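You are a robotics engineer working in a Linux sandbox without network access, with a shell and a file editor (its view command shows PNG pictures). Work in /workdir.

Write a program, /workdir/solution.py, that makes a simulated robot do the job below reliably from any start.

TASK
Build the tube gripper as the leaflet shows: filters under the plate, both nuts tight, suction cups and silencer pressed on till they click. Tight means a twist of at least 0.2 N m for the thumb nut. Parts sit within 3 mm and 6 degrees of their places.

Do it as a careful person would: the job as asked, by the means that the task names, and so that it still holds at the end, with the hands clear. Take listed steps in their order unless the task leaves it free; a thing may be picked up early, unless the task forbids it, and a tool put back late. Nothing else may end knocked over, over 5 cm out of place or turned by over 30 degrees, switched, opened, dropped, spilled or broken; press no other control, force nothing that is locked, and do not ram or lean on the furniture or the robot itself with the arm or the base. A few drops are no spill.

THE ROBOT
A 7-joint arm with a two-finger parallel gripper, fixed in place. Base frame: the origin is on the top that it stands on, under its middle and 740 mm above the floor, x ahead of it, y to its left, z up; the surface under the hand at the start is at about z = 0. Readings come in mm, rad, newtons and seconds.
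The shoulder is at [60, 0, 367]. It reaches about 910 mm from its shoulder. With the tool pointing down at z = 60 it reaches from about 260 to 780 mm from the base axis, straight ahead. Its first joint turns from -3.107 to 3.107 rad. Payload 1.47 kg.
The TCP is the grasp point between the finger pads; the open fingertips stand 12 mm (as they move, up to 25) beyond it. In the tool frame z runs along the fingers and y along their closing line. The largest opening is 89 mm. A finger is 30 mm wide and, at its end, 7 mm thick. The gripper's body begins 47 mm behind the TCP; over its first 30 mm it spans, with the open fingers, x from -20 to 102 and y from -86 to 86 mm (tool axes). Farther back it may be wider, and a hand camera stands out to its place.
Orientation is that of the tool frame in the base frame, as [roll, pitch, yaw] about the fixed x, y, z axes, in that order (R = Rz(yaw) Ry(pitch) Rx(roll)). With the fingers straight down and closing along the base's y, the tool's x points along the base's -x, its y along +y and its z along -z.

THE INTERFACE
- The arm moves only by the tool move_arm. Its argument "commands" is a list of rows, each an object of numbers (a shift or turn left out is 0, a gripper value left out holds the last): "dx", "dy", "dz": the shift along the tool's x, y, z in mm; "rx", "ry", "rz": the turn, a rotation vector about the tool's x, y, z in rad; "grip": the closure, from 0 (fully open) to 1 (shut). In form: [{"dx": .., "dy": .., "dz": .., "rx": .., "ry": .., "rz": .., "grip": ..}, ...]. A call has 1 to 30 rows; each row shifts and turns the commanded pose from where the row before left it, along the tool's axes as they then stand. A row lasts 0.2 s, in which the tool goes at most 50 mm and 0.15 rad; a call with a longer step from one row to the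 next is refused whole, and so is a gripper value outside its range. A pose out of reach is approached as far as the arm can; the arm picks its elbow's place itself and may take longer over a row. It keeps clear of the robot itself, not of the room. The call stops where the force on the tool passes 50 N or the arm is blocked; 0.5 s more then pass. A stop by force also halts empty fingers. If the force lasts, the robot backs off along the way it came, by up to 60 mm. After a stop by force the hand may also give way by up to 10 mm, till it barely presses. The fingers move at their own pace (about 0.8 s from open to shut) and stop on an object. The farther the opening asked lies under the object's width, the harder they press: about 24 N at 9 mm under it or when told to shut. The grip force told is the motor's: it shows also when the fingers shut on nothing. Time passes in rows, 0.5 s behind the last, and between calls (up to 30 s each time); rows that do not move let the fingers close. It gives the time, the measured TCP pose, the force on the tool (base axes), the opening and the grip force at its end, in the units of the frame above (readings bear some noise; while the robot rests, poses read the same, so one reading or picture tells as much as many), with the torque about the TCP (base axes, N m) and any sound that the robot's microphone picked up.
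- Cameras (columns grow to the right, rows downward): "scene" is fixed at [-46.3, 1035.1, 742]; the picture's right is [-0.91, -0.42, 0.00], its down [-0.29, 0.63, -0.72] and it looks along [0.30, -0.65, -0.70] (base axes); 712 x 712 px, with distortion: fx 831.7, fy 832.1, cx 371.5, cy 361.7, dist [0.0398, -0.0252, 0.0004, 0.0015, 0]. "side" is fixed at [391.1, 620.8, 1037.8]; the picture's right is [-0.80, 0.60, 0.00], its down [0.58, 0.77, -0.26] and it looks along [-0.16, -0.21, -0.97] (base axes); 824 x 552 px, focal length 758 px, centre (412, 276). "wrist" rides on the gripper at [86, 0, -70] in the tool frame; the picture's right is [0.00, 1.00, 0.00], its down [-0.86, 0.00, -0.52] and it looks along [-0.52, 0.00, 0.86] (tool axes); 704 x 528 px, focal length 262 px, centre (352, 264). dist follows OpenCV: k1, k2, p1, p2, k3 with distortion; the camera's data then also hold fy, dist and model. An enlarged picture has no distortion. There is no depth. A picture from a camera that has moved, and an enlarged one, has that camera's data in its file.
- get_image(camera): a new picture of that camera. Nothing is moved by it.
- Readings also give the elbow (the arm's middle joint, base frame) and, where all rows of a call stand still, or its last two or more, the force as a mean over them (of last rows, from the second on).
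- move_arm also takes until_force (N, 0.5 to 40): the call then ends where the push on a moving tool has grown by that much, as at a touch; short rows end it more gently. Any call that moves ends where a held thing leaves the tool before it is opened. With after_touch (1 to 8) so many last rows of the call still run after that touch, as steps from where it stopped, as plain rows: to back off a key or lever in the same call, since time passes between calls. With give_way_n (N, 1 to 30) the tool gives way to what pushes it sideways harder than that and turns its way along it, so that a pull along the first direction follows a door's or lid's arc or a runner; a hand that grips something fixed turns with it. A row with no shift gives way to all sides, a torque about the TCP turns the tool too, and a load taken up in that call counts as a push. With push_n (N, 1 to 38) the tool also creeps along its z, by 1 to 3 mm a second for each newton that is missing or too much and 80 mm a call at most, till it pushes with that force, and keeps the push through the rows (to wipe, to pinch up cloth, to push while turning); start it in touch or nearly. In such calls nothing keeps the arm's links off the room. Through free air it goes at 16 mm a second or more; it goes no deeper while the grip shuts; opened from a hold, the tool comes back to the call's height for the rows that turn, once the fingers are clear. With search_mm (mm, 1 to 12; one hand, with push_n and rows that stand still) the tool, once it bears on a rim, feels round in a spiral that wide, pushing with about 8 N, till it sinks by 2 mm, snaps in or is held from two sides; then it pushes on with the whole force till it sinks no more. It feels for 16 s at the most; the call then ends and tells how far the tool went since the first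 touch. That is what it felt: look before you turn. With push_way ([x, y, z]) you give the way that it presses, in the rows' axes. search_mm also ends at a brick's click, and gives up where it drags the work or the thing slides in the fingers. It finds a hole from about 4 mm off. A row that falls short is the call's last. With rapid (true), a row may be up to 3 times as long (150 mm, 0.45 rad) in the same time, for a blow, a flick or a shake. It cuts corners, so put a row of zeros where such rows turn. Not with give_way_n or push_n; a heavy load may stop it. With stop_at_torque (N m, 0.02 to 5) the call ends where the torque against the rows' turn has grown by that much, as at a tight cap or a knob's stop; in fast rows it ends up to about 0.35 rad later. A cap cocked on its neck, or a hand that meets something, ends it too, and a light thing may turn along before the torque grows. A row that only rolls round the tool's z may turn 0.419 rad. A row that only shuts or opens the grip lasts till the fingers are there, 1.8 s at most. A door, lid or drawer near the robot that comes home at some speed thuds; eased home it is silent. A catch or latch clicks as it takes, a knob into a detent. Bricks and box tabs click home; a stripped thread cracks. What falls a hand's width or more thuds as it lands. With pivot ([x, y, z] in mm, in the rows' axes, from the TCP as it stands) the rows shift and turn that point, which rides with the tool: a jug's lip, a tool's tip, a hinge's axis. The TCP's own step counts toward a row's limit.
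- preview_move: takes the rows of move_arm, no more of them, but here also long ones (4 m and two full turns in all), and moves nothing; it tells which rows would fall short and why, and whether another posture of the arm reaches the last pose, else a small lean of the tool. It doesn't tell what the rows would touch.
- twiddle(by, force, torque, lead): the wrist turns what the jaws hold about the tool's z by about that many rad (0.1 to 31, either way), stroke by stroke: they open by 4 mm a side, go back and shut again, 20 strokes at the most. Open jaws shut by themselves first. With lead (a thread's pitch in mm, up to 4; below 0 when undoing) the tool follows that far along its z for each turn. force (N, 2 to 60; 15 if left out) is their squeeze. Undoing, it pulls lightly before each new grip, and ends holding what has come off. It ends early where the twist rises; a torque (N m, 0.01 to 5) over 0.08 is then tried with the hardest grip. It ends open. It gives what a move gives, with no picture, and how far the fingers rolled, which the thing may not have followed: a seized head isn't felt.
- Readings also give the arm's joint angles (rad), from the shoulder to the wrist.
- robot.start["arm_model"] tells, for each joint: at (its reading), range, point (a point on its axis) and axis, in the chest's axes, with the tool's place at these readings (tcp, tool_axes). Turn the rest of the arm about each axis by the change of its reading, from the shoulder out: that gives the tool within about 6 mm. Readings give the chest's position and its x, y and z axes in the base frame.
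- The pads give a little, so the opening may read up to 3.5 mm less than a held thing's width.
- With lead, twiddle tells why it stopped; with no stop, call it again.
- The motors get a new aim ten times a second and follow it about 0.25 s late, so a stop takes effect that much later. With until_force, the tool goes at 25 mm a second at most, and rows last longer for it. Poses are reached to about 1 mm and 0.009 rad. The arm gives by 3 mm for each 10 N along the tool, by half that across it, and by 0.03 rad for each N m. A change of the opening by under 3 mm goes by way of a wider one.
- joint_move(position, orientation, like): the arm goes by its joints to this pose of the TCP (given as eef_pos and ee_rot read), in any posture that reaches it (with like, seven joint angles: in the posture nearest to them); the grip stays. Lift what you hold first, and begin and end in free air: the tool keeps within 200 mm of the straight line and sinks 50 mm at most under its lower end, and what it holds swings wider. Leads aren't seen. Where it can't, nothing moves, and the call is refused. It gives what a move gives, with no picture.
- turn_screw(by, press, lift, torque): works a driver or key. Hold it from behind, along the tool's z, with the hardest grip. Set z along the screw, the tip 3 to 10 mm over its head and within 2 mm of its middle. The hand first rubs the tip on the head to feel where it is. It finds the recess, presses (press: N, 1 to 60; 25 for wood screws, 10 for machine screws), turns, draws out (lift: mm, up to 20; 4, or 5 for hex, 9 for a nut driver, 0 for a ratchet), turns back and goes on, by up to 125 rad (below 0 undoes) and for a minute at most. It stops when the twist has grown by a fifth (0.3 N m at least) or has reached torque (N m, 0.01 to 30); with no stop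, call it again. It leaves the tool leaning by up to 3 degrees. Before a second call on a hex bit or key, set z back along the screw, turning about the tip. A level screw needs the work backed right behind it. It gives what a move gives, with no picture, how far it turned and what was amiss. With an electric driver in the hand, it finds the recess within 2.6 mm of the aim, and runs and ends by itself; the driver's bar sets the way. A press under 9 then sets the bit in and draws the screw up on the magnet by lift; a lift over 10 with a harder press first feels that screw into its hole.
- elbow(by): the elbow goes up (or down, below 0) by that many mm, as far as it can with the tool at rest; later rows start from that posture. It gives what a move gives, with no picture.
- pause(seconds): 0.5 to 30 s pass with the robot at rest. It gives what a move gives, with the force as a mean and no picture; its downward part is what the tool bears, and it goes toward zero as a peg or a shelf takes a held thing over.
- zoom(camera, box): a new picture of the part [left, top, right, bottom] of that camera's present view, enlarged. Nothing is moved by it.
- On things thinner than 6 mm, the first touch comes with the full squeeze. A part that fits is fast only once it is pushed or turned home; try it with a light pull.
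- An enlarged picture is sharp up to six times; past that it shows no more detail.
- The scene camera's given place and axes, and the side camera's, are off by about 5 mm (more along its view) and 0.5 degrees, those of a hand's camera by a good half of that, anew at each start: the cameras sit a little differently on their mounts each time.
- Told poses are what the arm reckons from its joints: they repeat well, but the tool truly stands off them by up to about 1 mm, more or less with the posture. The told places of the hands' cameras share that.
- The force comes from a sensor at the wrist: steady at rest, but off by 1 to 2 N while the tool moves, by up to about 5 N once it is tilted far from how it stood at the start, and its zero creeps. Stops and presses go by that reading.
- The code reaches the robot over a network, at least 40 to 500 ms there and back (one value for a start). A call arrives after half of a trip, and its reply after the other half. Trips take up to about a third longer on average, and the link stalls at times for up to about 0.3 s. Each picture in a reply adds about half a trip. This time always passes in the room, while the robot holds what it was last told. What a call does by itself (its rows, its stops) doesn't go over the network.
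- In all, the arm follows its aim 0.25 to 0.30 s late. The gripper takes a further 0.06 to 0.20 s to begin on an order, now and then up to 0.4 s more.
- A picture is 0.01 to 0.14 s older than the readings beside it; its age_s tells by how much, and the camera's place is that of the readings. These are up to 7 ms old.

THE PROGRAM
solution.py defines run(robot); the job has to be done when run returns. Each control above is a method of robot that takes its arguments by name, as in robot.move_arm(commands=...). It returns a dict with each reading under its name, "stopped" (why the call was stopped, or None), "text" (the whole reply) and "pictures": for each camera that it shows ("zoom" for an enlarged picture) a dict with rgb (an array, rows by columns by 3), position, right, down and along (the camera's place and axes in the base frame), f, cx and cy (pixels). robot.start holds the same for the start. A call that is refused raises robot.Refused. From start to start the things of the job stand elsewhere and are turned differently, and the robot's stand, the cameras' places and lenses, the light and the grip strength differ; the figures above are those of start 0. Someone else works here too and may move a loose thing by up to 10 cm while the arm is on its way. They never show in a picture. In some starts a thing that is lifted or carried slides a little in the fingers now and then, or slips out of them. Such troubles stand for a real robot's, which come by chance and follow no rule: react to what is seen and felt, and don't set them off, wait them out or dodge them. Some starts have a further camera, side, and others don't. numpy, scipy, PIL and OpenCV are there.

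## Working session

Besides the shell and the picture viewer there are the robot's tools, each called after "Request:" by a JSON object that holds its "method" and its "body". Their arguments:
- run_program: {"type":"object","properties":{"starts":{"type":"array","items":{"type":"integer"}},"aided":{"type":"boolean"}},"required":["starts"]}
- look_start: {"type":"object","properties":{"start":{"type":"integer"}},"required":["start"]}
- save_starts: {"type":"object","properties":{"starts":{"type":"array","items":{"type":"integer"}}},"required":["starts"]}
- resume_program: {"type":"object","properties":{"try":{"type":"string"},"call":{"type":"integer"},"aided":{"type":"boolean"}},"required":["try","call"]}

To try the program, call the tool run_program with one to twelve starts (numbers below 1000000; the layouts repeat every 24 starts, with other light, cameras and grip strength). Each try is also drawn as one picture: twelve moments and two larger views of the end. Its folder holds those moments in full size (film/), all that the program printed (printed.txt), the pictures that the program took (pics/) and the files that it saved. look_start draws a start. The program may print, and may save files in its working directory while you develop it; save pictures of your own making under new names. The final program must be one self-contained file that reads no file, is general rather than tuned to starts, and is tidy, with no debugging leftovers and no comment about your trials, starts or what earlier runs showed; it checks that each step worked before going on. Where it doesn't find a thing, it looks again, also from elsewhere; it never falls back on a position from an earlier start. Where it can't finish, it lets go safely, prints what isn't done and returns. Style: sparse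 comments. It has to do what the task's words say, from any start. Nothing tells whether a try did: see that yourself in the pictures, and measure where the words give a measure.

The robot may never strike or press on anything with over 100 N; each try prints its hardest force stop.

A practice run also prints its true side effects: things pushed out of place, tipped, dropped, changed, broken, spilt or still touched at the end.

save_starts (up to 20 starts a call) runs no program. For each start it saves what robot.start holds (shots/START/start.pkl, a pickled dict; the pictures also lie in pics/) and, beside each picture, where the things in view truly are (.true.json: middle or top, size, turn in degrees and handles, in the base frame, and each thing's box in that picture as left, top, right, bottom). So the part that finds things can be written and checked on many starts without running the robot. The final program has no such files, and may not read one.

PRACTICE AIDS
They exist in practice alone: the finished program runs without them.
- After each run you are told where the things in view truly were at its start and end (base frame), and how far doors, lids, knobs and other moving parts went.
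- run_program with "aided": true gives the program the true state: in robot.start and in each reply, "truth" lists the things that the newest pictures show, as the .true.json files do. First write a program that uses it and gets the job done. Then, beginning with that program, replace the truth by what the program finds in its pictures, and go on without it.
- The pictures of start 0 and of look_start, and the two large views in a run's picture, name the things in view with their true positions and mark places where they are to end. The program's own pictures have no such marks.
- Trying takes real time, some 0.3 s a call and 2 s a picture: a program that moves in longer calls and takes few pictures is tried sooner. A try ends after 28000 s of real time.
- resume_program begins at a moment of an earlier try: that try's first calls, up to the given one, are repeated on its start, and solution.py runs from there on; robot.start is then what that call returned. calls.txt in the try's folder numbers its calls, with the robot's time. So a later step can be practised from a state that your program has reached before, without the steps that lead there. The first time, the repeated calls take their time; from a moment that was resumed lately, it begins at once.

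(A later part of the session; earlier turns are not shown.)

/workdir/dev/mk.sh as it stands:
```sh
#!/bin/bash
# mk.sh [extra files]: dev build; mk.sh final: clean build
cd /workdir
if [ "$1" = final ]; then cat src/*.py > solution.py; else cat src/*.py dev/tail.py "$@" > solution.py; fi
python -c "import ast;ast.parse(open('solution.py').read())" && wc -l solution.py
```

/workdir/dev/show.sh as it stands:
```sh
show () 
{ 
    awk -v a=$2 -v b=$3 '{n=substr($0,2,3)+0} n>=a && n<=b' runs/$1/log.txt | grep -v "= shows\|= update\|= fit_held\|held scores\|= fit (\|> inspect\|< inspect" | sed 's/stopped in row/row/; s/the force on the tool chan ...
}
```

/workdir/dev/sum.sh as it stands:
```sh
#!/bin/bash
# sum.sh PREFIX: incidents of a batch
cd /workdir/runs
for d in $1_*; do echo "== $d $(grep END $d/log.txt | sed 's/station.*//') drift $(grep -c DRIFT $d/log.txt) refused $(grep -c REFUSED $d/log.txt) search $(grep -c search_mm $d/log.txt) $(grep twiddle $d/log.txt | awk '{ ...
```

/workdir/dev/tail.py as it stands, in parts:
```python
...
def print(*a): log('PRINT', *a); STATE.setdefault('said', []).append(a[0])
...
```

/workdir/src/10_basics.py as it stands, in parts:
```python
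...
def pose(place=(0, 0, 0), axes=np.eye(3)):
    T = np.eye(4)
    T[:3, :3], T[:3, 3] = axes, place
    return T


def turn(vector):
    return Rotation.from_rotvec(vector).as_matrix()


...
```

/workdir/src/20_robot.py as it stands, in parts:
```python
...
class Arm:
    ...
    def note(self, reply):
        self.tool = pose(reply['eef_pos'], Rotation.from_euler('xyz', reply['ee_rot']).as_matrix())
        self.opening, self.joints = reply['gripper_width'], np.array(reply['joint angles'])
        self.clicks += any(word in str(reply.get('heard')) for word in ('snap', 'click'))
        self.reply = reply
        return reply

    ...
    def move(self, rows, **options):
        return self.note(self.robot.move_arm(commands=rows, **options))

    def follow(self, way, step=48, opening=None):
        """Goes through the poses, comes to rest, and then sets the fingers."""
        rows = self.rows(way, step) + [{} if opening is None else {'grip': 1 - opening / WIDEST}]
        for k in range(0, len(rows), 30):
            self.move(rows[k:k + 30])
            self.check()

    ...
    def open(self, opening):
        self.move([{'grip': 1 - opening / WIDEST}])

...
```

Request:
{"method": "run_program", "body": {"starts": [48,49,50,51,52,53,54,55,56,57,58,59]}}

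```text
start 48: the program ran to its end; ended at 915 s after 393 calls; force stops 0; side effects: none; picture: runs/028_start48/film.png
truly, at the start (base frame, mm): bronze filter middle [434.0, 477.0, 11.0], turned 5.0 degrees; bronze filter middle [191.0, 399.0, 11.0], turned 109.0 degrees; bronze filter middle [312.0, 585.0, 11.0], turned 30.0 degrees; cup plate middle [185.0, 590.0, 14.0], turned -67.0 degrees; thumb nut middle [473.0, 164.0, 8.0], turned -17.0 degrees; thumb nut middle [450.0, 98.0, 8.0], turned 109.0 degrees; suction cup middle [406.0, 333.0, 13.0], turned -175.0 degrees; suction cup middle [352.0, 387.0, 21.0], turned -61.0 degrees; suction cup middle [443.0, 251.0, 13.0], turned -7.0 degrees; suction cup middle [342.0, 186.0, 19.0], turned 83.0 degrees; suction cup middle [375.0, 503.0, 13.0], turned 122.0 degrees; suction cup middle [205.0, 245.0, 13.0], turned -19.0 degrees; silencer middle [371.0, 286.0, 21.0], turned 35.0 degrees; leaflet middle [615.0, 374.0, 133.0], turned -87.0 degrees
truly, at the end (base frame, mm): bronze filter middle [305.0, 400.0, 51.0], turned 5.0 degrees; bronze filter middle [305.0, 451.0, 51.0], turned 110.0 degrees; bronze filter middle [305.0, 350.0, 51.0], turned 23.0 degrees; cup plate middle [305.0, 400.0, 68.0], turned -90.0 degrees; thumb nut middle [305.0, 300.0, 75.0], turned -85.0 degrees; thumb nut middle [305.0, 500.0, 75.0], turned 77.0 degrees; suction cup middle [322.0, 400.0, 86.0], turned 156.0 degrees; suction cup middle [288.0, 450.0, 86.0], turned 111.0 degrees; suction cup middle [322.0, 350.0, 86.0], turned -82.0 degrees; suction cup middle [288.0, 350.0, 86.0], turned 83.0 degrees; suction cup middle [288.0, 400.0, 86.0], turned 92.0 degrees; suction cup middle [322.0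, 450.0, 86.0], turned 56.0 degrees; silencer middle [249.0, 340.0, 55.0], turned 50.0 degrees; leaflet middle [615.0, 374.0, 133.0], turned -87.0 degrees
The tube gripper is built. retries 1

start 49: the program ran to its end; ended at 945 s after 367 calls; force stops 0; side effects: none; picture: runs/028_start49/film.png
truly, at the start (base frame, mm): bronze filter middle [434.0, 436.0, 11.0], turned 144.0 degrees; bronze filter middle [280.0, 502.0, 11.0], turned 71.0 degrees; bronze filter middle [315.0, 485.0, 11.0], turned 0.0 degrees; cup plate middle [316.0, 673.0, 23.0], turned -62.0 degrees; thumb nut middle [392.0, 390.0, 8.0], turned -13.0 degrees; thumb nut middle [403.0, 11.0, 14.0], turned -9.0 degrees; suction cup middle [468.0, 301.0, 13.0], turned -106.0 degrees; suction cup middle [487.0, 155.0, 13.0], turned 95.0 degrees; suction cup middle [454.0, -6.0, 13.0], turned 55.0 degrees; suction cup middle [193.0, 333.0, 13.0], turned -139.0 degrees; suction cup middle [370.0, 267.0, 13.0], turned -152.0 degrees; suction cup middle [367.0, 128.0, 19.0], turned -56.0 degrees; silencer middle [317.0, 133.0, 27.0], turned 106.0 degrees
truly, at the end (base frame, mm): bronze filter middle [305.0, 401.0, 51.0], turned 142.0 degrees; bronze filter middle [305.0, 350.0, 51.0], turned 73.0 degrees; bronze filter middle [305.0, 299.0, 51.0], turned 3.0 degrees; cup plate middle [305.0, 350.0, 68.0], turned 90.0 degrees; thumb nut middle [305.0, 450.0, 75.0], turned -41.0 degrees; thumb nut middle [305.0, 250.0, 75.0], turned -36.0 degrees; suction cup middle [322.0, 400.0, 86.0], turned 164.0 degrees; suction cup middle [322.0, 350.0, 86.0], turned 111.0 degrees; suction cup middle [322.0, 300.0, 86.0], turned 56.0 degrees; suction cup middle [288.0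, 400.0, 86.0], turned -64.0 degrees; suction cup middle [288.0, 350.0, 86.0], turned -137.0 degrees; suction cup middle [288.0, 300.0, 86.0], turned -131.0 degrees; silencer middle [249.0, 290.0, 55.0], turned 77.0 degrees; leaflet middle [641.0, 359.0, 133.0], turned -90.0 degrees
The tube gripper is built. retries 0

start 50: the program ran to its end; ended at 893 s after 394 calls; force stops 0; side effects: none; picture: runs/028_start50/film.png
truly, at the start (base frame, mm): bronze filter middle [120.0, 476.0, 11.0], turned 31.0 degrees; bronze filter middle [330.0, 557.0, 11.0], turned -10.0 degrees; bronze filter middle [400.0, 517.0, 11.0], turned -149.0 degrees; cup plate middle [354.0, 732.0, 28.0], turned 165.0 degrees; thumb nut middle [480.0, 496.0, 8.0], turned 180.0 degrees; thumb nut middle [306.0, 183.0, 14.0], turned 93.0 degrees; suction cup middle [399.0, 380.0, 13.0], turned 57.0 degrees; suction cup middle [468.0, 0.0, 13.0], turned 133.0 degrees; suction cup middle [458.0, 208.0, 13.0], turned 73.0 degrees; suction cup middle [425.0, 69.0, 13.0], turned -167.0 degrees; suction cup middle [399.0, 281.0, 13.0], turned -122.0 degrees; suction cup middle [515.0, 169.0, 13.0], turned 42.0 degrees; silencer middle [89.0, 362.0, 21.0], turned -138.0 degrees; leaflet middle [623.0, 412.0, 133.0], turned -89.0 degrees
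truly, at the end (base frame, mm): bronze filter middle [304.0, 450.0, 51.0], turned 35.0 degrees; bronze filter middle [305.0, 351.0, 51.0], turned -15.0 degrees; bronze filter middle [305.0, 400.0, 51.0], turned -154.0 degrees; cup plate middle [305.0, 401.0, 68.0], turned -90.0 degrees; thumb nut middle [305.0, 500.0, 75.0], turned 156.0 degrees; thumb nut middle [305.0, 300.0, 75.0], turned 68.0 degrees; suction cup middle [288.0, 451.0, 86.0], turned 73.0 degrees; suction cup middle [322.0, 451.0, 86.0], turned 102.0 degrees; suction cup middle [322.0, 401.0, 86.0], turned 118.0 degrees; suction cup middle [288.0, 351.0, 86.0], turned 134.0 degrees; suction cup middle [288.0, 401.0, 86.0], turned -106.0 degrees; suction cup middle [322.0, 351.0, 86.0], turned 58.0 degrees; silencer middle [249.0, 340.0, 55.0], turned -153.0 degrees; leaflet middle [623.0, 412.0, 133.0], turned -89.0 degrees
The tube gripper is built. retries 1

start 51: the program ran to its end; ended at 859 s after 362 calls; force stops 0; side effects: none; picture: runs/028_start51/film.png
truly, at the start (base frame, mm): bronze filter middle [541.0, 47.0, 11.0], turned -20.0 degrees; bronze filter middle [711.0, 285.0, 11.0], turned -91.0 degrees; bronze filter middle [532.0, -128.0, 11.0], turned 132.0 degrees; cup plate middle [600.0, 337.0, 14.0], turned 39.0 degrees; thumb nut middle [215.0, -197.0, 14.0], turned -30.0 degrees; thumb nut middle [302.0, 10.0, 8.0], turned 4.0 degrees; suction cup middle [205.0, -6.0, 13.0], turned 34.0 degrees; suction cup middle [182.0, -321.0, 13.0], turned 154.0 degrees; suction cup middle [460.0, -49.0, 21.0], turned -83.0 degrees; suction cup middle [347.0, 73.0, 13.0], turned 158.0 degrees; suction cup middle [315.0, -195.0, 19.0], turned 102.0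 degrees; suction cup middle [528.0, -35.0, 13.0], turned 174.0 degrees; silencer middle [449.0, -197.0, 21.0], turned 133.0 degrees; leaflet middle [657.0, -218.0, 133.0], turned -134.0 degrees
truly, at the end (base frame, mm): bronze filter middle [393.0, -38.0, 51.0], turned -21.0 degrees; bronze filter middle [463.0, 32.0, 51.0], turned -80.0 degrees; bronze filter middle [427.0, -4.0, 51.0], turned 146.0 degrees; cup plate middle [429.0, -4.0, 68.0], turned 45.0 degrees; thumb nut middle [357.0, -74.0, 75.0], turned -114.0 degrees; thumb nut middle [499.0, 67.0, 75.0], turned -39.0 degrees; suction cup middle [382.0, -27.0, 86.0], turned -40.0 degrees; suction cup middle [441.0, -16.0, 86.0], turned -131.0 degrees; suction cup middle [452.0, 44.0, 86.0], turned -83.0 degrees; suction cup middle [476.0, 20.0, 86.0], turned 129.0 degrees; suction cup middle [417.0, 8.0, 86.0], turned 72.0 degrees; suction cup middle [406.0, -51.0, 86.0], turned -156.0 degrees; silencer middle [346.0, -6.0, 55.0], turned 72.0 degrees; leaflet middle [657.0, -218.0, 133.0], turned -134.0 degrees
The tube gripper is built. retries 0

start 52: the program ran to its end; ended at 926 s after 397 calls; force stops 0; side effects: none; picture: runs/028_start52/film.png
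truly, at the start (base frame, mm): bronze filter middle [325.0, 378.0, 11.0], turned -109.0 degrees; bronze filter middle [323.0, 164.0, 11.0], turned 148.0 degrees; bronze filter middle [373.0, 359.0, 11.0], turned 28.0 degrees; cup plate middle [84.0, 376.0, 31.0], turned 168.0 degrees; thumb nut middle [522.0, 300.0, 8.0], turned -100.0 degrees; thumb nut middle [625.0, 373.0, 8.0], turned 57.0 degrees; suction cup middle [413.0, 300.0, 21.0], turned -15.0 degrees; suction cup middle [372.0, 154.0, 13.0], turned -9.0 degrees; suction cup middle [543.0, 120.0, 13.0], turned 161.0 degrees; suction cup middle [588.0, 170.0, 13.0], turned -25.0 degrees; suction cup middle [710.0, 439.0, 13.0], turned 108.0 degrees; suction cup middle [475.0, 171.0, 13.0], turned -28.0 degrees; silencer middle [427.0, 353.0, 21.0], turned 149.0 degrees; leaflet middle [382.0, 569.0, 133.0], turned -5.0 degrees
truly, at the end (base frame, mm): bronze filter middle [450.0, 254.0, 51.0], turned -112.0 degrees; bronze filter middle [350.0, 255.0, 51.0], turned 147.0 degrees; bronze filter middle [399.0, 255.0, 51.0], turned 33.0 degrees; cup plate middle [400.0, 255.0, 68.0], turned -179.0 degrees; thumb nut middle [500.0, 255.0, 75.0], turned -130.0 degrees; thumb nut middle [300.0, 255.0, 75.0], turned -26.0 degrees; suction cup middle [400.0, 238.0, 86.0], turned -14.0 degrees; suction cup middle [450.0, 238.0, 86.0], turned -70.0 degrees; suction cup middle [450.0, 272.0, 86.0], turned 176.0 degrees; suction cup middle [350.0, 271.0, 86.0], turned 6.0 degrees; suction cup middle [400.0, 272.0, 86.0], turned -102.0 degrees; suction cup middle [350.0, 237.0, 86.0], turned 152.0 degrees; silencer middle [460.0, 199.0, 55.0], turned 179.0 degrees; leaflet middle [382.0, 569.0, 133.0], turned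 -5.0 degrees
The tube gripper is built. retries 1

start 53: the program ran to its end; ended at 947 s after 400 calls; force stops 0; side effects: none; picture: runs/028_start53/film.png
truly, at the start (base frame, mm): bronze filter middle [699.0, -226.0, 11.0], turned 5.0 degrees; bronze filter middle [497.0, -460.0, 11.0], turned 156.0 degrees; bronze filter middle [405.0, -458.0, 11.0], turned 24.0 degrees; cup plate middle [628.0, -317.0, 18.0], turned -168.0 degrees; thumb nut middle [400.0, -224.0, 8.0], turned 115.0 degrees; thumb nut middle [-48.0, -447.0, 8.0], turned -27.0 degrees; suction cup middle [288.0, -418.0, 13.0], turned -81.0 degrees; suction cup middle [-20.0, -290.0, 19.0], turned -158.0 degrees; suction cup middle [185.0, -401.0, 13.0], turned -81.0 degrees; suction cup middle [193.0, -91.0, 13.0], turned -156.0 degrees; suction cup middle [364.0, -147.0, 13.0], turned 159.0 degrees; suction cup middle [45.0, -347.0, 19.0], turned -113.0 degrees; silencer middle [350.0, -409.0, 21.0], turned -64.0 degrees; leaflet middle [320.0, -613.0, 133.0], turned -173.0 degrees; taped parcel middle [-130.0, -625.0, 28.0], turned -178.0 degrees
truly, at the end (base frame, mm): bronze filter middle [350.0, -304.0, 51.0], turned -7.0 degrees; bronze filter middle [250.0, -306.0, 51.0], turned 123.0 degrees; bronze filter middle [300.0, -305.0, 51.0], turned 27.0 degrees; cup plate middle [299.0, -305.0, 68.0], turned -180.0 degrees; thumb nut middle [200.0, -305.0, 75.0], turned 83.0 degrees; thumb nut middle [400.0, -305.0, 75.0], turned -45.0 degrees; suction cup middle [349.0, -322.0, 86.0], turned -65.0 degrees; suction cup middle [299.0, -288.0, 86.0], turned -144.0 degrees; suction cup middle [299.0, -322.0, 86.0], turned 9.0 degrees; suction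 cup middle [249.0, -289.0, 86.0], turned 128.0 degrees; suction cup middle [249.0, -323.0, 86.0], turned 129.0 degrees; suction cup middle [349.0, -288.0, 86.0], turned -113.0 degrees; silencer middle [240.0, -249.0, 55.0], turned -18.0 degrees; leaflet middle [320.0, -613.0, 133.0], turned -173.0 degrees
The tube gripper is built. retries 1

start 54: the program ran to its end; ended at 947 s after 429 calls; force stops 0; side effects: none; picture: runs/028_start54/film.png
truly, at the start (base frame, mm): bronze filter middle [312.0, 64.0, 11.0], turned -29.0 degrees; bronze filter middle [86.0, 451.0, 11.0], turned 3.0 degrees; bronze filter middle [334.0, 215.0, 11.0], turned 45.0 degrees; cup plate middle [101.0, 286.0, 18.0], turned -137.0 degrees; thumb nut middle [523.0, 424.0, 8.0], turned 65.0 degrees; thumb nut middle [414.0, 393.0, 8.0], turned -8.0 degrees; suction cup middle [346.0, 392.0, 13.0], turned -130.0 degrees; suction cup middle [747.0, 470.0, 13.0], turned -147.0 degrees; suction cup middle [568.0, 220.0, 13.0], turned 175.0 degrees; suction cup middle [761.0, 264.0, 19.0], turned 31.0 degrees; suction cup middle [587.0, 411.0, 11.0], turned -126.0 degrees; suction cup middle [725.0, 322.0, 19.0], turned -19.0 degrees; silencer middle [451.0, 194.0, 21.0], turned -155.0 degrees; leaflet middle [455.0, 604.0, 133.0], turned 0.0 degrees; taped parcel middle [20.0, 625.0, 35.0], turned -2.0 degrees
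truly, at the end (base frame, mm): 
The tube gripper is built. retries 2

start 55: the program ran to its end; ended at 881 s after 381 calls; force stops 0; side effects: none; picture: runs/028_start55/film.png
truly, at the start (base frame, mm): bronze filter middle [596.0, -178.0, 11.0], turned 167.0 degrees; bronze filter middle [478.0, -109.0, 11.0], turned -177.0 degrees; bronze filter middle [606.0, -268.0, 11.0], turned -38.0 degrees; cup plate middle [567.0, -357.0, 28.0], turned -6.0 degrees; thumb nut middle [401.0, -100.0, 8.0], turned 173.0 degrees; thumb nut middle [132.0, -345.0, 14.0], turned 138.0 degrees; suction cup middle [528.0, -141.0, 13.0], turned -60.0 degrees; suction cup middle [361.0, -368.0, 13.0], turned 140.0 degrees; suction cup middle [186.0, -422.0, 13.0], turned -108.0 degrees; suction cup middle [49.0, -445.0, 13.0], turned 93.0 degrees; suction cup middle [95.0, -240.0, 19.0], turned 10.0 degrees; suction cup middle [403.0, -152.0, 13.0], turned -168.0 degrees; silencer middle [417.0, -341.0, 21.0], turned 103.0 degrees
truly, at the end (base frame, mm): bronze filter middle [450.0, -255.0, 51.0], turned 158.0 degrees; bronze filter middle [399.0, -255.0, 51.0], turned -172.0 degrees; bronze filter middle [349.0, -256.0, 51.0], turned -31.0 degrees; cup plate middle [401.0, -254.0, 68.0], turned 0.0 degrees; thumb nut middle [500.0, -255.0, 75.0], turned 146.0 degrees; thumb nut middle [300.0, -255.0, 75.0], turned 113.0 degrees; suction cup middle [401.0, -271.0, 86.0], turned -63.0 degrees; suction cup middle [351.0, -271.0, 86.0], turned 154.0 degrees; suction cup middle [451.0, -271.0, 86.0], turned -123.0 degrees; suction cup middle [401.0, -237.0, 86.0], turned 94.0 degrees; suction cup middle [451.0, -237.0, 86.0], turned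 -9.0 degrees; suction cup middle [351.0, -237.0, 86.0], turned 72.0 degrees; silencer middle [340.0, -199.0, 55.0], turned 119.0 degrees; leaflet middle [424.0, -571.0, 133.0], turned 177.0 degrees; taped parcel middle [830.0, -575.0, 35.0], turned 178.0 degrees
The tube gripper is built. retries 0

start 56: the program ran to its end; ended at 889 s after 365 calls; force stops 0; side effects: none; picture: runs/028_start56/film.png
truly, at the start (base frame, mm): bronze filter middle [547.0, 490.0, 11.0], turned 33.0 degrees; bronze filter middle [573.0, 150.0, 11.0], turned -106.0 degrees; bronze filter middle [598.0, 113.0, 11.0], turned 54.0 degrees; cup plate middle [729.0, 396.0, 27.0], turned -113.0 degrees; thumb nut middle [308.0, 10.0, 14.0], turned 70.0 degrees; thumb nut middle [498.0, 32.0, 8.0], turned 27.0 degrees; suction cup middle [326.0, 81.0, 19.0], turned -39.0 degrees; suction cup middle [301.0, -102.0, 19.0], turned 151.0 degrees; suction cup middle [259.0, 232.0, 13.0], turned -121.0 degrees; suction cup middle [340.0, 281.0, 13.0], turned -50.0 degrees; suction cup middle [373.0, 221.0, 13.0], turned 171.0 degrees; suction cup middle [529.0, 101.0, 13.0], turned -176.0 degrees; silencer middle [230.0, 90.0, 21.0], turned -150.0 degrees; leaflet middle [708.0, -42.0, 133.0], turned -135.0 degrees
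truly, at the end (base frame, mm): bronze filter middle [499.0, 209.0, 51.0], turned 31.0 degrees; bronze filter middle [464.0, 174.0, 51.0], turned -109.0 degrees; bronze filter middle [428.0, 139.0, 51.0], turned 54.0 degrees; cup plate middle [464.0, 173.0, 68.0], turned -135.0 degrees; thumb nut middle [534.0, 244.0, 75.0], turned 44.0 degrees; thumb nut middle [392.0, 102.0, 75.0], turned 2.0 degrees; suction cup middle [441.0, 126.0, 86.0], turned -53.0 degrees; suction cup middle [476.0, 161.0, 86.0], turned 135.0 degrees; suction cup middle [487.0, 220.0, 86.0], turned -31.0 degrees; suction cup middle [452.0, 185.0, 86.0], turned -109.0 degrees; suction cup middle [417.0, 150.0, 86.0], turned -159.0 degrees; suction cup middle [512.0, 196.0, 86.0], turned 155.0 degrees; silencer middle [381.0, 170.0, 55.0], turned 150.0 degrees; leaflet middle [708.0, -42.0, 133.0], turned -135.0 degrees
The tube gripper is built. retries 0

start 57: the program ran to its end; ended at 861 s after 369 calls; force stops 0; side effects: none; picture: runs/028_start57/film.png
truly, at the start (base frame, mm): bronze filter middle [450.0, -171.0, 11.0], turned -85.0 degrees; bronze filter middle [321.0, 94.0, 11.0], turned -28.0 degrees; bronze filter middle [351.0, 284.0, 11.0], turned -29.0 degrees; cup plate middle [298.0, 216.0, 26.0], turned -155.0 degrees; thumb nut middle [601.0, 34.0, 8.0], turned 23.0 degrees; thumb nut middle [737.0, -103.0, 8.0], turned 179.0 degrees; suction cup middle [499.0, -338.0, 13.0], turned -42.0 degrees; suction cup middle [516.0, -216.0, 13.0], turned -42.0 degrees; suction cup middle [751.0, -257.0, 19.0], turned 173.0 degrees; suction cup middle [659.0, -83.0, 13.0], turned -128.0 degrees; suction cup middle [471.0, 13.0, 13.0], turned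 63.0 degrees; suction cup middle [652.0, -14.0, 13.0], turned 46.0 degrees; silencer middle [544.0, -272.0, 21.0], turned -15.0 degrees
truly, at the end (base frame, mm): bronze filter middle [534.0, -103.0, 51.0], turned -65.0 degrees; bronze filter middle [569.0, -138.0, 51.0], turned -27.0 degrees; bronze filter middle [499.0, -67.0, 51.0], turned -27.0 degrees; cup plate middle [534.0, -102.0, 68.0], turned 135.0 degrees; thumb nut middle [463.0, -32.0, 75.0], turned -3.0 degrees; thumb nut middle [605.0, -173.0, 75.0], turned 153.0 degrees; suction cup middle [511.0, -54.0, 86.0], turned -28.0 degrees; suction cup middle [546.0, -90.0, 86.0], turned 168.0 degrees; suction cup middle [522.0, -114.0, 86.0], turned 8.0 degrees; suction cup middle [582.0, -125.0, 86.0], turned -114.0 degrees; suction cup middle [487.0, -78.0, 86.0], turned 18.0 degrees; suction cup middle [558.0, -149.0, 86.0], turned -179.0 degrees; silencer middle [537.0, -185.0, 55.0], turned -31.0 degrees; leaflet middle [746.0, 93.0, 133.0], turned -44.0 degrees
The tube gripper is built. retries 0

start 58: the program ran to its end; ended at 2490 s after 1268 calls; force stops 0; side effects: none; picture: runs/028_start58/film.png
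truly, at the start (base frame, mm): bronze filter middle [367.0, -433.0, 11.0], turned -101.0 degrees; bronze filter middle [144.0, -622.0, 11.0], turned 119.0 degrees; bronze filter middle [538.0, -555.0, 11.0], turned -101.0 degrees; cup plate middle [448.0, -601.0, 14.0], turned -91.0 degrees; thumb nut middle [198.0, -396.0, 11.0], turned 45.0 degrees; thumb nut middle [-255.0, -249.0, 8.0], turned 173.0 degrees; suction cup middle [358.0, -380.0, 13.0], turned 139.0 degrees; suction cup middle [158.0, -212.0, 13.0], turned -57.0 degrees; suction cup middle [-132.0, -333.0, 13.0], turned 173.0 degrees; suction cup middle [279.0, -473.0, 13.0], turned 170.0 degrees; suction cup middle [-74.0, -410.0, 13.0], turned -46.0 degrees; suction cup middle [73.0, -508.0, 13.0], turned 100.0 degrees; silencer middle [1.0, -200.0, 21.0], turned 149.0 degrees; leaflet middle [-70.0, -662.0, 133.0], turned 139.0 degrees
truly, at the end (base frame, mm): bronze filter middle [102.0, -392.0, 51.0], turned -102.0 degrees; bronze filter middle [138.0, -428.0, 51.0], turned 127.0 degrees; bronze filter middle [174.0, -463.0, 51.0], turned -71.0 degrees; cup plate middle [138.0, -427.0, 68.0], turned 135.0 degrees; thumb nut middle [209.0, -498.0, 75.0], turned -6.0 degrees; thumb nut middle [67.0, -357.0, 75.0], turned 142.0 degrees; suction cup middle [91.0, -404.0, 86.0], turned 110.0 degrees; suction cup middle [162.0, -474.0, 86.0], turned -77.0 degrees; suction cup middle [186.0, -450.0, 86.0], turned 88.0 degrees; suction cup middle [114.0, -380.0, 86.0], turned 20.0 degrees; suction cup middle [126.0, -439.0, 86.0], turned -75.0 degrees; suction cup middle [150.0, -415.0, 86.0], turned -143.0 degrees; silencer middle [135.0, -346.0, 55.0], turned 135.0 degrees
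Not done: cup plate retries 14

start 59: the program ran to its end; ended at 515 s after 332 calls; force stops 0; side effects: none; picture: runs/028_start59/film.png
truly, at the start (base frame, mm): bronze filter middle [119.0, 246.0, 11.0], turned 100.0 degrees; bronze filter middle [250.0, 234.0, 11.0], turned 49.0 degrees; bronze filter middle [396.0, 220.0, 11.0], turned -98.0 degrees; cup plate middle [27.0, 332.0, 24.0], turned 51.0 degrees; thumb nut middle [354.0, 169.0, 11.0], turned 67.0 degrees; thumb nut middle [565.0, 84.0, 8.0], turned -133.0 degrees; suction cup middle [417.0, -244.0, 13.0], turned -77.0 degrees; suction cup middle [403.0, -47.0, 19.0], turned 106.0 degrees; suction cup middle [433.0, 183.0, 13.0], turned -170.0 degrees; suction cup middle [589.0, -131.0, 19.0], turned -130.0 degrees; suction cup middle [682.0, -129.0, 13.0], turned 71.0 degrees; suction cup middle [621.0, -8.0, 13.0], turned 91.0 degrees; silencer middle [409.0, 147.0, 21.0], turned 57.0 degrees; leaflet middle [543.0, 329.0, 133.0], turned -47.0 degrees
truly, at the end (base frame, mm): bronze filter middle [67.0, 540.0, 11.0], turned -103.0 degrees; bronze filter middle [357.0, 75.0, 51.0], turned 38.0 degrees; bronze filter middle [321.0, 110.0, 51.0], turned -86.0 degrees; cup plate middle [27.0, 332.0, 24.0], turned 51.0 degrees; thumb nut middle [354.0, 169.0, 11.0], turned 67.0 degrees; thumb nut middle [565.0, 84.0, 8.0], turned -133.0 degrees; suction cup middle [417.0, -244.0, 13.0], turned -77.0 degrees; suction cup middle [403.0, -47.0, 19.0], turned 106.0 degrees; suction cup middle [433.0, 183.0, 13.0], turned -170.0 degrees; suction cup middle [589.0, -131.0, 19.0], turned -130.0 degrees; suction cup middle [682.0, -129.0, 13.0], turned 71.0 degrees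; suction cup middle [621.0, -8.0, 13.0], turned 91.0 degrees; silencer middle [409.0, 147.0, 21.0], turned 57.0 degrees
Not done: filter, cup plate, thumb nut,  retries 13
```

```bash
cd /workdir; dev/sum.sh 028
```

```text
== 028_start48 [393   915] END done 13 real 948 cpu 38  drift 0 refused 0 search 0 nut 39 nut 38 
[ 85 154] the filter has moved.
== 028_start49 [367   945] END done 13 real 977 cpu 41  drift 1 refused 0 search 0 nut 38 nut 38 
== 028_start50 [394   892] END done 13 real 992 cpu 37  drift 6 refused 0 search 0 nut 38 nut 42 
[197 610] no free way for the arm.
== 028_start51 [362   859] END done 13 real 929 cpu 43  drift 0 refused 0 search 0 nut 39 nut 38 
== 028_start52 [397   926] END done 13 real 1008 cpu 43  drift 2 refused 0 search 2 nut 38 nut 39 
[ 33 74] the filter has moved.
== 028_start53 [400   947] END done 13 real 1012 cpu 38  drift 8 refused 0 search 1 nut 41 nut 41 
[ 83 158] the filter has moved.
== 028_start54 [429   947] END done 13 real 1081 cpu 45  drift 0 refused 0 search 2 nut 38 nut 38 
[ 39 80] the arm was stopped: the held thing left the tool
[105 177] the filter has moved.
== 028_start55 [376   880] END done 13 real 924 cpu 36  drift 6 refused 5 search 4 nut 38 nut 38 
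== 028_start56 [365   889] END done 13 real 948 cpu 36  drift 4 refused 0 search 0 nut 38 nut 46 
== 028_start57 [369   861] END done 13 real 947 cpu 42  drift 0 refused 0 search 0 nut 38 nut 38 
== 028_start58 [1236  2490] END done 12 real 2670 cpu 124  drift 11 refused 32 search 0 nut 38 nut 42 
[311 834] the arm was stopped: the held thing left the tool
[605 1322] no cup plate was found.
[677 1456] no cup plate was found.
[709 1523] the cup plate cannot be gripped where it is.
[721 1548] the cup plate cannot be gripped where it is.
[808 1709] no cup plate was found.
[887 1849] no cup plate was found.
[901 1874] the cup plate cannot be gripped where it is.
[988 2036] no cup plate was found.
[1067 2181] no cup plate was found.
[1081 2208] the cup plate cannot be gripped where it is.
[1162 2353] no cup plate was found.
[1235 2486] no cup plate was found.
[1235 2486] Stopped: the cup plate could not be fitted.
[1236 2490] Not done: cup plate
== 028_start59 [332   514] END done 2 real 524 cpu 61  drift 102 refused 0 search 1 
[ 61 127] the filter has moved.
[117 216] the filter cannot be gripped where it is.
[139 267] the arm was stopped: the held thing left the tool
[179 336] no way to a place to look from.
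[198 359] no way to a place to look from.
[217 381] no way to a place to look from.
[236 403] no way to a place to look from.
[255 426] no way to a place to look from.
[274 448] no way to a place to look from.
[293 470] no way to a place to look from.
[312 491] no way to a place to look from.
[331 513] no way to a place to look from.
[331 513] Stopped: the filter could not be fitted.
[332 514] Not done: filter, cup plate, thumb nut, thumb nut, suction cup, suction cup, suction cup, suction cup, suction cup, suct
```

View /workdir/runs/028_start54/film.png

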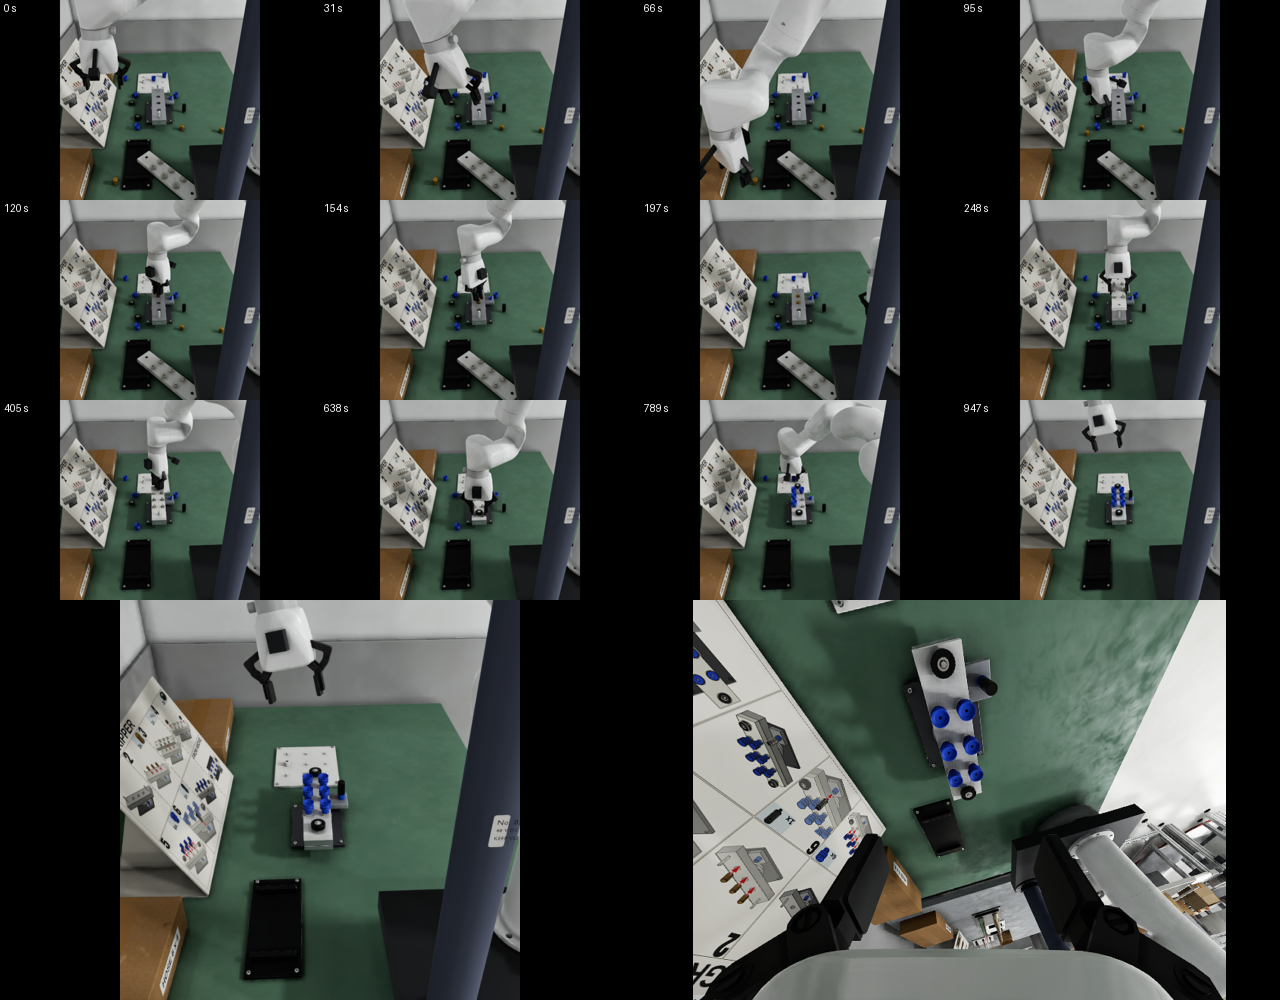

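```bash
cd /workdir && source dev/show.sh; show 028_start59 100 185 200 | grep -v "loose <" | awk '/DRIFT/{c++; if(c>6) next} {print}'; echo; show 028_start50 183 215 200 | grep -v "loose <"
```

```text
[117 216] = grasp (<filter [ 34.6 202.9 10.8]/179.4 q1.00>, array(24, 4, 4)) -> (None, None, inf) cpu 2.2
[117 216] = grasp (<filter [ 34.6 202.9 10.8]/179.4 q1.00>, array(48, 4, 4)) -> (None, None, inf) cpu 2.2
[117 216] = grasp (<filter [ 34.6 202.9 10.8]/179.4 q1.00>, array(48, 4, 4)) -> (None, None, inf) cpu 2.2
[117 216] PRINT Trying again: the filter cannot be gripped where it is.
[117 216] > recover ()
[118 225] move_arm {} p [52.9, 246.6, 124.3] F [0.1, 0.0, 0.6] w 88.7 
[119 227] move_arm {'until_force': 15} p [51.2, 260.4, 168.1] F [-0.6, -0.1, 0.6] w 88.7 
[119 227] > look_round ([ 51.2 260.4 168.1])
[129 244] = grasp (<filter [ 34.7 202.8 11.1]/0.0 q1.00>, array(24, 4, 4)) -> (None, None, inf) cpu 1.9
[129 244] = grasp (<filter [ 34.7 202.8 11.1]/0.0 q1.00>, array(48, 4, 4)) -> ([ 34.7 222.2 34.6]/150.0, 30, 6.79) cpu 1.9
[129 244] = grasp (<filter [ 34.7 202.8 11.1]/0.0 q1.00>, array(48, 4, 4)) -> ([ 34.7 222.2 34.6]/150.0, 30, 6.69) cpu 1.8
[129 244] > pick (<filter [ 34.7 202.8 11.1]/0.0 q1.00>, [ 34.7 222.2 34.6]/150.0, 30)
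[130 252] move_arm {} p [117.6, 278.7, 133.8] F [-0.5, 0.0, 0.5] w 30.4 
[135 260] move_arm {'until_force': 4} p [35.2, 221.6, 34.9] F [-0.4, 0.0, 1.2] w 30.4 
[136 261] move_arm {} p [35.1, 221.7, 35.0] F [-0.5, 0.2, 1.1] w 15.7 
[137 264] move_arm {'until_force': 12} p [33.4, 245.2, 73.5] F [-0.5, -0.3, 0.9] w 15.7 
[139 267] joint_move {} p [49.0, 511.9, 83.7] F [-0.8, -0.9, 0.4] w 0.0 the held thing left the tool; the commanded pose is now the measured one 
[139 267] POSTURE off [ -2. -18. 4. 29. 2. -9. 9.]
[139 267] PRINT Trying again: the arm was stopped: the held thing left the tool; the commanded pose is now the measured one.
[139 267] > recover ()
[140 268] move_arm {} p [49.4, 512.0, 84.1] F [-0.6, -0.3, 1.0] w 36.0 
[141 271] move_arm {'until_force': 15} p [43.0, 533.3, 122.8] F [-0.5, -0.2, 0.9] w 36.0 
[141 271] > look_round ([ 43. 533.3 122.8])
[142 272] move_arm {} p [43.1, 533.2, 122.7] F [-0.7, -0.2, 1.1] w 88.7 
[152 289] = grasp (<filter [ 64.5 490.1 8.1]/90.4 q1.00>, array(24, 4, 4)) -> (None, None, inf) 
[152 289] = grasp (<filter [ 64.5 490.1 8.1]/90.4 q1.00>, array(48, 4, 4)) -> (None, None, inf) 
[152 289] = grasp (<filter [ 64.5 490.1 8.1]/90.4 q1.00>, array(48, 4, 4)) -> (None, None, inf) 
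[152 289] = grasp (<filter [ 64.5 490.1 8.1]/90.4 q1.00>, array(96, 4, 4)) -> ([ 67.3 498. 31.1]/160.4, 30, 7.63) 
[152 289] > pick (<filter [ 64.5 490.1 8.1]/90.4 q1.00>, [ 67.3 498. 31.1]/160.4, 30)
[153 292] move_arm {} p [65.6, 549.1, 103.7] F [0.0, 0.1, -0.1] w 30.4 
[159 300] move_arm {'until_force': 4} p [67.4, 497.2, 30.4] F [-0.3, 0.0, 0.9] w 30.4 
[160 301] move_arm {} p [67.5, 497.4, 30.7] F [-0.6, -0.2, 1.1] w 15.7 
[161 304] move_arm {'until_force': 12} p [72.2, 512.1, 74.1] F [-0.6, -0.1, 0.5] w 15.7 
[164 309] > put_down ([ 51.6 546.5 29.3]/124.2, 30)
[166 314] move_arm {'until_force': 4} p [51.5, 546.4, 26.6] F [-0.1, -0.9, 0.9] w 15.7 row 11: touch
[167 315] move_arm {} p [51.5, 546.4, 26.5] F [-0.1, -0.8, 0.4] w 29.6 
[169 320] move_arm {'until_force': 6} p [51.6, 546.2, 131.4] F [0.1, -0.4, 0.0] w 29.6 
[170 323] move_arm {'until_force': 6} p [52.0, 546.0, 190.8] F [0.1, -0.8, 0.2] w 29.6 
[171 326] move_arm {'until_force': 6} p [51.3, 546.4, 251.2] F [-0.1, -1.1, 0.3] w 29.6 
[172 328] move_arm {'until_force': 6} p [51.4, 546.3, 251.7] F [0.5, -0.8, 0.5] w 29.6 
[173 329] move_arm {'until_force': 6} p [51.6, 546.4, 252.8] F [-0.1, -0.7, 0.2] w 29.6 
[173 329] ! inspect Blocked('no way to a place to look from')
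[173 329] > survey ()
[174 330] move_arm {'until_force': 6} p [51.5, 546.5, 253.9] F [0.0, -0.6, 0.3] w 29.6 
[175 331] move_arm {'until_force': 6} p [51.5, 546.4, 254.8] F [-0.2, -0.9, 0.3] w 29.6 
[176 332] move_arm {'until_force': 6} p [51.5, 546.2, 255.7] F [0.0, -1.1, 0.1] w 29.6 
[177 334] move_arm {'until_force': 6} p [51.4, 546.4, 256.7] F [0.0, -0.8, 0.2] w 29.6 
[178 335] move_arm {'until_force': 6} p [51.4, 546.3, 257.9] F [0.0, -0.9, 0.5] w 29.6 
[179 336] move_arm {'until_force': 6} p [51.6, 546.4, 258.8] F [0.1, -0.9, 0.3] w 29.6 
[179 336] ! survey Blocked('no way to a place to look from')
[179 336] PRINT Trying again: no way to a place to look from.
[179 336] > recover ()
[180 337] move_arm {} p [51.6, 546.3, 258.9] F [0.1, -0.8, 0.5] w 37.7 
[181 340] move_arm {'until_force': 15} p [17.4, 561.1, 283.3] F [0.0, -0.6, 0.2] w 37.7 
[181 340] > look_round ([ 17.4 561.1 283.3])
[182 341] move_arm {'until_force': 6} p [17.4, 560.9, 284.8] F [0.5, -1.1, -0.1] w 37.7 
[183 342] move_arm {'until_force': 6} p [17.5, 561.2, 285.7] F [0.3, -1.1, 0.1] w 37.7 
[184 343] move_arm {'until_force': 6} p [17.3, 561.3, 286.6] F [0.4, -0.9, 0.2] w 37.7 
[185 344] move_arm {'until_force': 6} p [17.5, 561.1, 287.6] F [0.3, -0.9, 0.4] w 37.7 

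[184 472] twiddle {'by': 15.707963267948966, 'lead': 1.25, 'torque': 0.35} p [304.3, 500.8, 101.5] F [-0.2, -0.3, -0.2] w 42.0 15.708
[187 480] move_arm {'until_force': 6} p [304.5, 500.9, 101.7] F [0.0, -0.2, 0.0] w 42.0 
[188 532] twiddle {'by': 15.707963267948966, 'lead': 1.25, 'torque': 0.35} p [304.0, 500.2, 98.9] F [0.1, -0.3, -0.1] w 42.0 15.708
[191 540] move_arm {'until_force': 6} p [304.2, 500.9, 98.0] F [0.0, -0.3, 0.0] w 42.0 
[195 605] twiddle {'by': 15.707963267948966, 'lead': 1.25, 'torque': 0.35} p [303.4, 499.5, 96.6] F [0.0, -0.4, -0.2] w 42.4 10.105
[196 606] DRIFT [ 111. 53. 0. 188. 1. 72. -249.] [ 215. 157. -162. 178. 157. 163. 306.]
[197 610] move_arm {'until_force': 6} p [303.3, 499.4, 200.8] F [-0.1, -0.4, -0.3] w 42.4 
[197 610] DRIFT [ 111. 43. 0. 186. 1. 86. -249.] [ 212. 158. -178. 175. 155. 178. 306.]
[197 610] ! tighten Blocked('no free way for the arm')
[197 610] PRINT Trying again: no free way for the arm.
[197 610] > recover ()
[198 611] move_arm {} p [303.4, 499.4, 201.0] F [0.1, -0.4, -0.1] w 50.4 
[198 611] DRIFT [ 111. 43. 0. 185. 1. 86. -249.] [ 212. 157. -178. 175. 154. 178. 306.]
[199 614] move_arm {'until_force': 15} p [305.2, 498.4, 248.0] F [-0.2, -0.1, -0.2] w 50.4 
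[199 614] DRIFT [ 111. 36. 0. 181. 1. 97. -249.] [ 206. 160. -192. 170. 156. 193. 306.]
[199 614] > look_round ([305.2 498.4 248. ])
[200 615] move_arm {'until_force': 6} p [305.4, 498.7, 250.6] F [0.0, -0.4, -0.2] w 50.4 
[200 615] DRIFT [ 111. 36. 0. 180. 1. 98. -249.] [ 206. 161. -194. 170. 158. 195. 306.]
[201 616] move_arm {} p [305.3, 498.7, 250.4] F [0.0, -0.4, -0.3] w 88.4 
[201 616] DRIFT [ 111. 36. 0. 180. 1. 98. -249.] [ 206. 161. -194. 170. 158. 195. 306.]
[210 629] > tighten (<seat thumb nut (100, 0, 75.5)>)
[211 630] move_arm {} p [232.4, 468.1, 202.8] F [0.2, -0.2, -0.4] w 42.0 
[213 634] move_arm {'until_force': 6} p [305.3, 500.3, 105.3] F [0.2, -0.5, -0.4] w 42.0 
```

```bash
cd /workdir && grep -n "verify (<seat cup plate" -A8 runs/028_start58/log.txt | tail -12 | cut -c1-250; grep -h "shows (pic[0-9]*, cup plate" runs/028_*/log.txt runs/026_*/log.txt | grep "1.80" | awk '{printf "%s ", $NF}'; echo; for s in filter "thumb nut" "suction cup" silencer; do echo $s; grep -h "shows (pic[0-9]*, $s" runs/028_*/log.txt runs/026_*/log.txt | grep "1.80" | awk '{print $NF}' | sort | awk '{v[NR]=$1} END {print NR, v[1], v[2], v[3], v[4], v[5], v[int(NR/10)], v[int(NR/2)], v[NR]}'; done
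```

```text
104-[124   223]     = fit (silencer, (pic122, pic124), ([-251.8 -248.6    8.1]/0.0, [-251.8 -248.6    8.1]/180.0, [-251.8 -248.6    8.1]/90.0, [-251.8 -248.6    8.1]/90.0, [-251.8 -248.6    8.1]/90.0, [-251.8 -248.6    8.1]/90.0), (5, 5, 4, 0.35, 0.3
105-[124   223]     = shows (pic122, thumb nut, [-253.  -248.1    8. ]/0.8, list66) -> 0.93 
--
534:[536  1197] > verify (<seat cup plate (0, 0, 61)>, (pic534, pic536))
535-[536  1197]   = shows (pic534, cup plate, [ 138.9 -426.4   61. ]/0.0, list53, 1.80) -> 0.80 
536-[536  1197]   = shows (pic536, cup plate, [ 138.9 -426.4   61. ]/0.0, list53, 1.80) -> 0.83 
537-[540  1204]   = shows (pic538, cup plate, [ 138.9 -426.4   61. ]/0.0, list53, 1.80) -> 0.68 
538-[540  1204]   = shows (pic540, cup plate, [ 138.9 -426.4   61. ]/0.0, list53, 1.80) -> 0.79 
539-[540  1204]   = fit (cup plate, (pic538, pic540), ([ 138.9 -426.4   61. ]/0.0), (7, 7, 7, 0.12, 0.12, 0.06), list53) -> ([ 129.7 -417.5   65.3]/2.1, 0.15) 
540-[540  1204]   = shows (pic538, cup plate, [ 129.7 -417.5   65.3]/2.1, list53) -> 0.53 
541-[540  1204]   = shows (pic540, cup plate, [ 129.7 -417.5   65.3]/2.1, list53) -> 0.96 
542-[540  1204] < verify  -> False 
0.91 0.96 0.93 0.86 0.99 0.91 0.90 0.79 0.96 0.89 0.88 0.90 0.91 0.84 0.97 0.95 0.92 0.87 0.89 0.76 0.86 0.97 0.98 0.94 0.64 0.90 0.88 0.87 0.98 0.80 0.94 0.94 0.82 0.93 0.93 0.97 0.88 0.80 0.83 0.68 0.79 0.89 1.00 0.86 0.92 0.97 0.98 0.90 0.95 0.86 0.99 0.99 0.96 0.88 0.95 0.81 0.86 0.90 0.88 0.86 0.97 0.77 0.92 0.78 0.93 0.93 0.66 0.84 0.90 0.84 0.80 0.83 0.92 0.91 0.94 0.94 0.96 
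filter
67 0.71 0.95 1.00 1.00 1.00 1.00 1.00 1.00
thumb nut
138 0.46 0.49 0.66 0.73 0.73 0.82 0.94 1.00
suction cup
382 0.79 0.80 0.80 0.81 0.84 0.95 1.00 1.00
silencer
75 0.54 0.65 0.65 0.72 0.76 0.79 0.96 None
```

```bash
cd /workdir && sed -n 190,197p runs/028_start50/calls.txt; cat > tmp/tw.py <<'E'

def run(robot):
    arm = Arm(robot)
    def show(tag): builtins.print(tag, np.round(arm.joints * 100), arm.tool[:3, 3], arm.reply.get('time_s'), arm.reply.get('fingers rolled'), arm.reply.get('strokes'), arm.reply['ft_torque'], arm.reply['grasp_force'], arm.opening, arm.reply.get('heard'), (arm.reply.get('stopped') or '')[:60])
    show('start')
    arm.note(robot.twiddle(by=15.7, lead=1.25, torque=0.05)); show('soft')
    arm.follow([arm.tool @ pose(axes=turn((-1.5 - arm.joints[6]) / 2 * Z)), arm.tool @ pose(axes=turn((-1.5 - arm.joints[6]) * Z))]); show('back')
    arm.open(0); show('shut')
    for k in range(14):
        arm.move([{'rz': 0.04}] * (1 if k < 8 else 3)); show('step')
    arm.open(42); show('open')
E
dev/mk.sh tmp/tw.py
```

```text
190 537.5 s joint_move
191 540.1 s move_arm
192 541.1 s move_arm
193 542.1 s move_arm
194 543.0 s move_arm
195 605.2 s twiddle
196 606.4 s move_arm
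197 609.5 s move_arm
1634 solution.py
```

Request:
{"method": "resume_program", "body": {"try": "runs/028_start50", "call": 194}}

```text
start 50: the program ran to its end; ended at 600 s after 18 calls; force stops 0; side effects: none; picture: runs/029_start50/film.png
truly, at the start (base frame, mm): bronze filter middle [120.0, 476.0, 11.0], turned 31.0 degrees; bronze filter middle [330.0, 557.0, 11.0], turned -10.0 degrees; bronze filter middle [400.0, 517.0, 11.0], turned -149.0 degrees; cup plate middle [354.0, 732.0, 28.0], turned 165.0 degrees; thumb nut middle [480.0, 496.0, 8.0], turned 180.0 degrees; thumb nut middle [306.0, 183.0, 14.0], turned 93.0 degrees; suction cup middle [399.0, 380.0, 13.0], turned 57.0 degrees; suction cup middle [468.0, 0.0, 13.0], turned 133.0 degrees; suction cup middle [458.0, 208.0, 13.0], turned 73.0 degrees; suction cup middle [425.0, 69.0, 13.0], turned -167.0 degrees; suction cup middle [399.0, 281.0, 13.0], turned -122.0 degrees; suction cup middle [515.0, 169.0, 13.0], turned 42.0 degrees; silencer middle [89.0, 362.0, 21.0], turned -138.0 degrees; leaflet middle [623.0, 412.0, 133.0], turned -89.0 degrees
truly, at the end (base frame, mm): bronze filter middle [304.0, 450.0, 51.0], turned 35.0 degrees; bronze filter middle [305.0, 351.0, 51.0], turned -15.0 degrees; bronze filter middle [305.0, 400.0, 51.0], turned -154.0 degrees; cup plate middle [305.0, 401.0, 68.0], turned -90.0 degrees; thumb nut middle [305.0, 500.0, 75.0], turned 158.0 degrees; thumb nut middle [305.0, 300.0, 75.0], turned 68.0 degrees; suction cup middle [399.0, 380.0, 13.0], turned 57.0 degrees; suction cup middle [468.0, 0.0, 13.0], turned 133.0 degrees; suction cup middle [458.0, 208.0, 13.0], turned 73.0 degrees; suction cup middle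 [425.0, 69.0, 13.0], turned -167.0 degrees; suction cup middle [399.0, 281.0, 13.0], turned -122.0 degrees; suction cup middle [515.0, 169.0, 13.0], turned 42.0 degrees; silencer middle [89.0, 362.0, 21.0], turned -138.0 degrees; leaflet middle [623.0, 412.0, 133.0], turned -89.0 degrees
start [ 110.   63.    1.  187.   -1.   64. -149.] [304.8 501.2  98.3] 543.0 None None [0.07, 0.01, -0.02] 0.1 42.0 None 
soft [127.  64. -16. 187.  18.  64.  52.] [304.9 500.2  97.1] 581.1 6.283 6 [0.07, 0.0, -0.02] 0.1 42.0 None the twist at the wrist rose to the torque asked for
back [  89.   65.   24.  187.  -23.   65. -123.] [304.9 500.1  96.8] 584.7 None None [0.08, -0.04, -0.02] 0.0 41.6 None 
shut [  89.   65.   24.  187.  -23.   65. -123.] [304.8 500.5  96.8] 585.9 None None [0.11, -0.05, -0.02] 25.9 27.6 None 
step [  90.   65.   23.  187.  -22.   65. -120.] [304.9 500.5  96.8] 586.6 None None [0.19, -0.02, 0.02] 25.6 27.2 None 
step [  90.   64.   23.  187.  -21.   65. -116.] [304.9 500.5  96.8] 587.4 None None [0.04, 0.02, 0.03] 25.8 27.2 None 
step [  91.   64.   22.  187.  -21.   64. -112.] [304.9 500.5  96.8] 588.2 None None [0.01, 0.02, 0.06] 25.1 27.2 None 
step [  92.   64.   21.  187.  -20.   64. -109.] [304.8 500.5  96.8] 589.0 None None [0.02, 0.04, 0.06] 26.3 27.2 None 
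step [  92.   64.   20.  187.  -19.   64. -105.] [304.8 500.6  96.8] 589.8 None None [0.13, -0.06, 0.1] 26.0 27.2 None 
step [  93.   64.   20.  187.  -18.   64. -102.] [304.9 500.5  96.8] 590.6 None None [0.14, 0.0, 0.11] 25.7 27.2 None 
step [ 94.  64.  19. 188. -18.  64. -99.] [304.8 500.5  96.8] 591.4 None None [0.08, 0.02, 0.1] 25.9 27.2 None 
step [ 94.  64.  18. 188. -17.  64. -95.] [304.8 500.6  96.8] 592.1 None None [0.07, 0.0, 0.2] 25.4 27.2 None 
step [ 96.  64.  16. 188. -15.  64. -85.] [304.8 500.6  96.8] 593.3 None None [0.1, -0.02, 0.28] 25.6 27.2 None 
step [ 98.  64.  14. 187. -13.  64. -75.] [304.6 500.8  96.8] 594.5 None None [0.04, 0.06, 0.26] 26.1 27.2 None 
step [100.  63.  12. 188. -10.  63. -64.] [305.1 499.8  96.6] 595.7 None None [0.08, 0.04, 0.23] 25.9 28.0 None 
step [102.  63.  10. 188.  -8.  63. -53.] [304.9 500.2  96.8] 596.9 None None [0.06, -0.01, 0.18] 25.3 28.0 None 
step [104.  63.   7. 188.  -6.  63. -42.] [304.9 500.1  96.7] 598.0 None None [0.11, -0.04, 0.1] 26.0 27.6 None 
step [107.  63.   5. 188.  -4.  63. -32.] [304.9 500.4  96.8] 599.2 None None [0.13, 0.02, 0.23] 25.8 26.8 None 
open [106.  63.   5. 187.  -4.  64. -32.] [304.7 499.9  97.3] 600.4 None None [0.06, 0.0, -0.01] 0.0 42.4 None
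```

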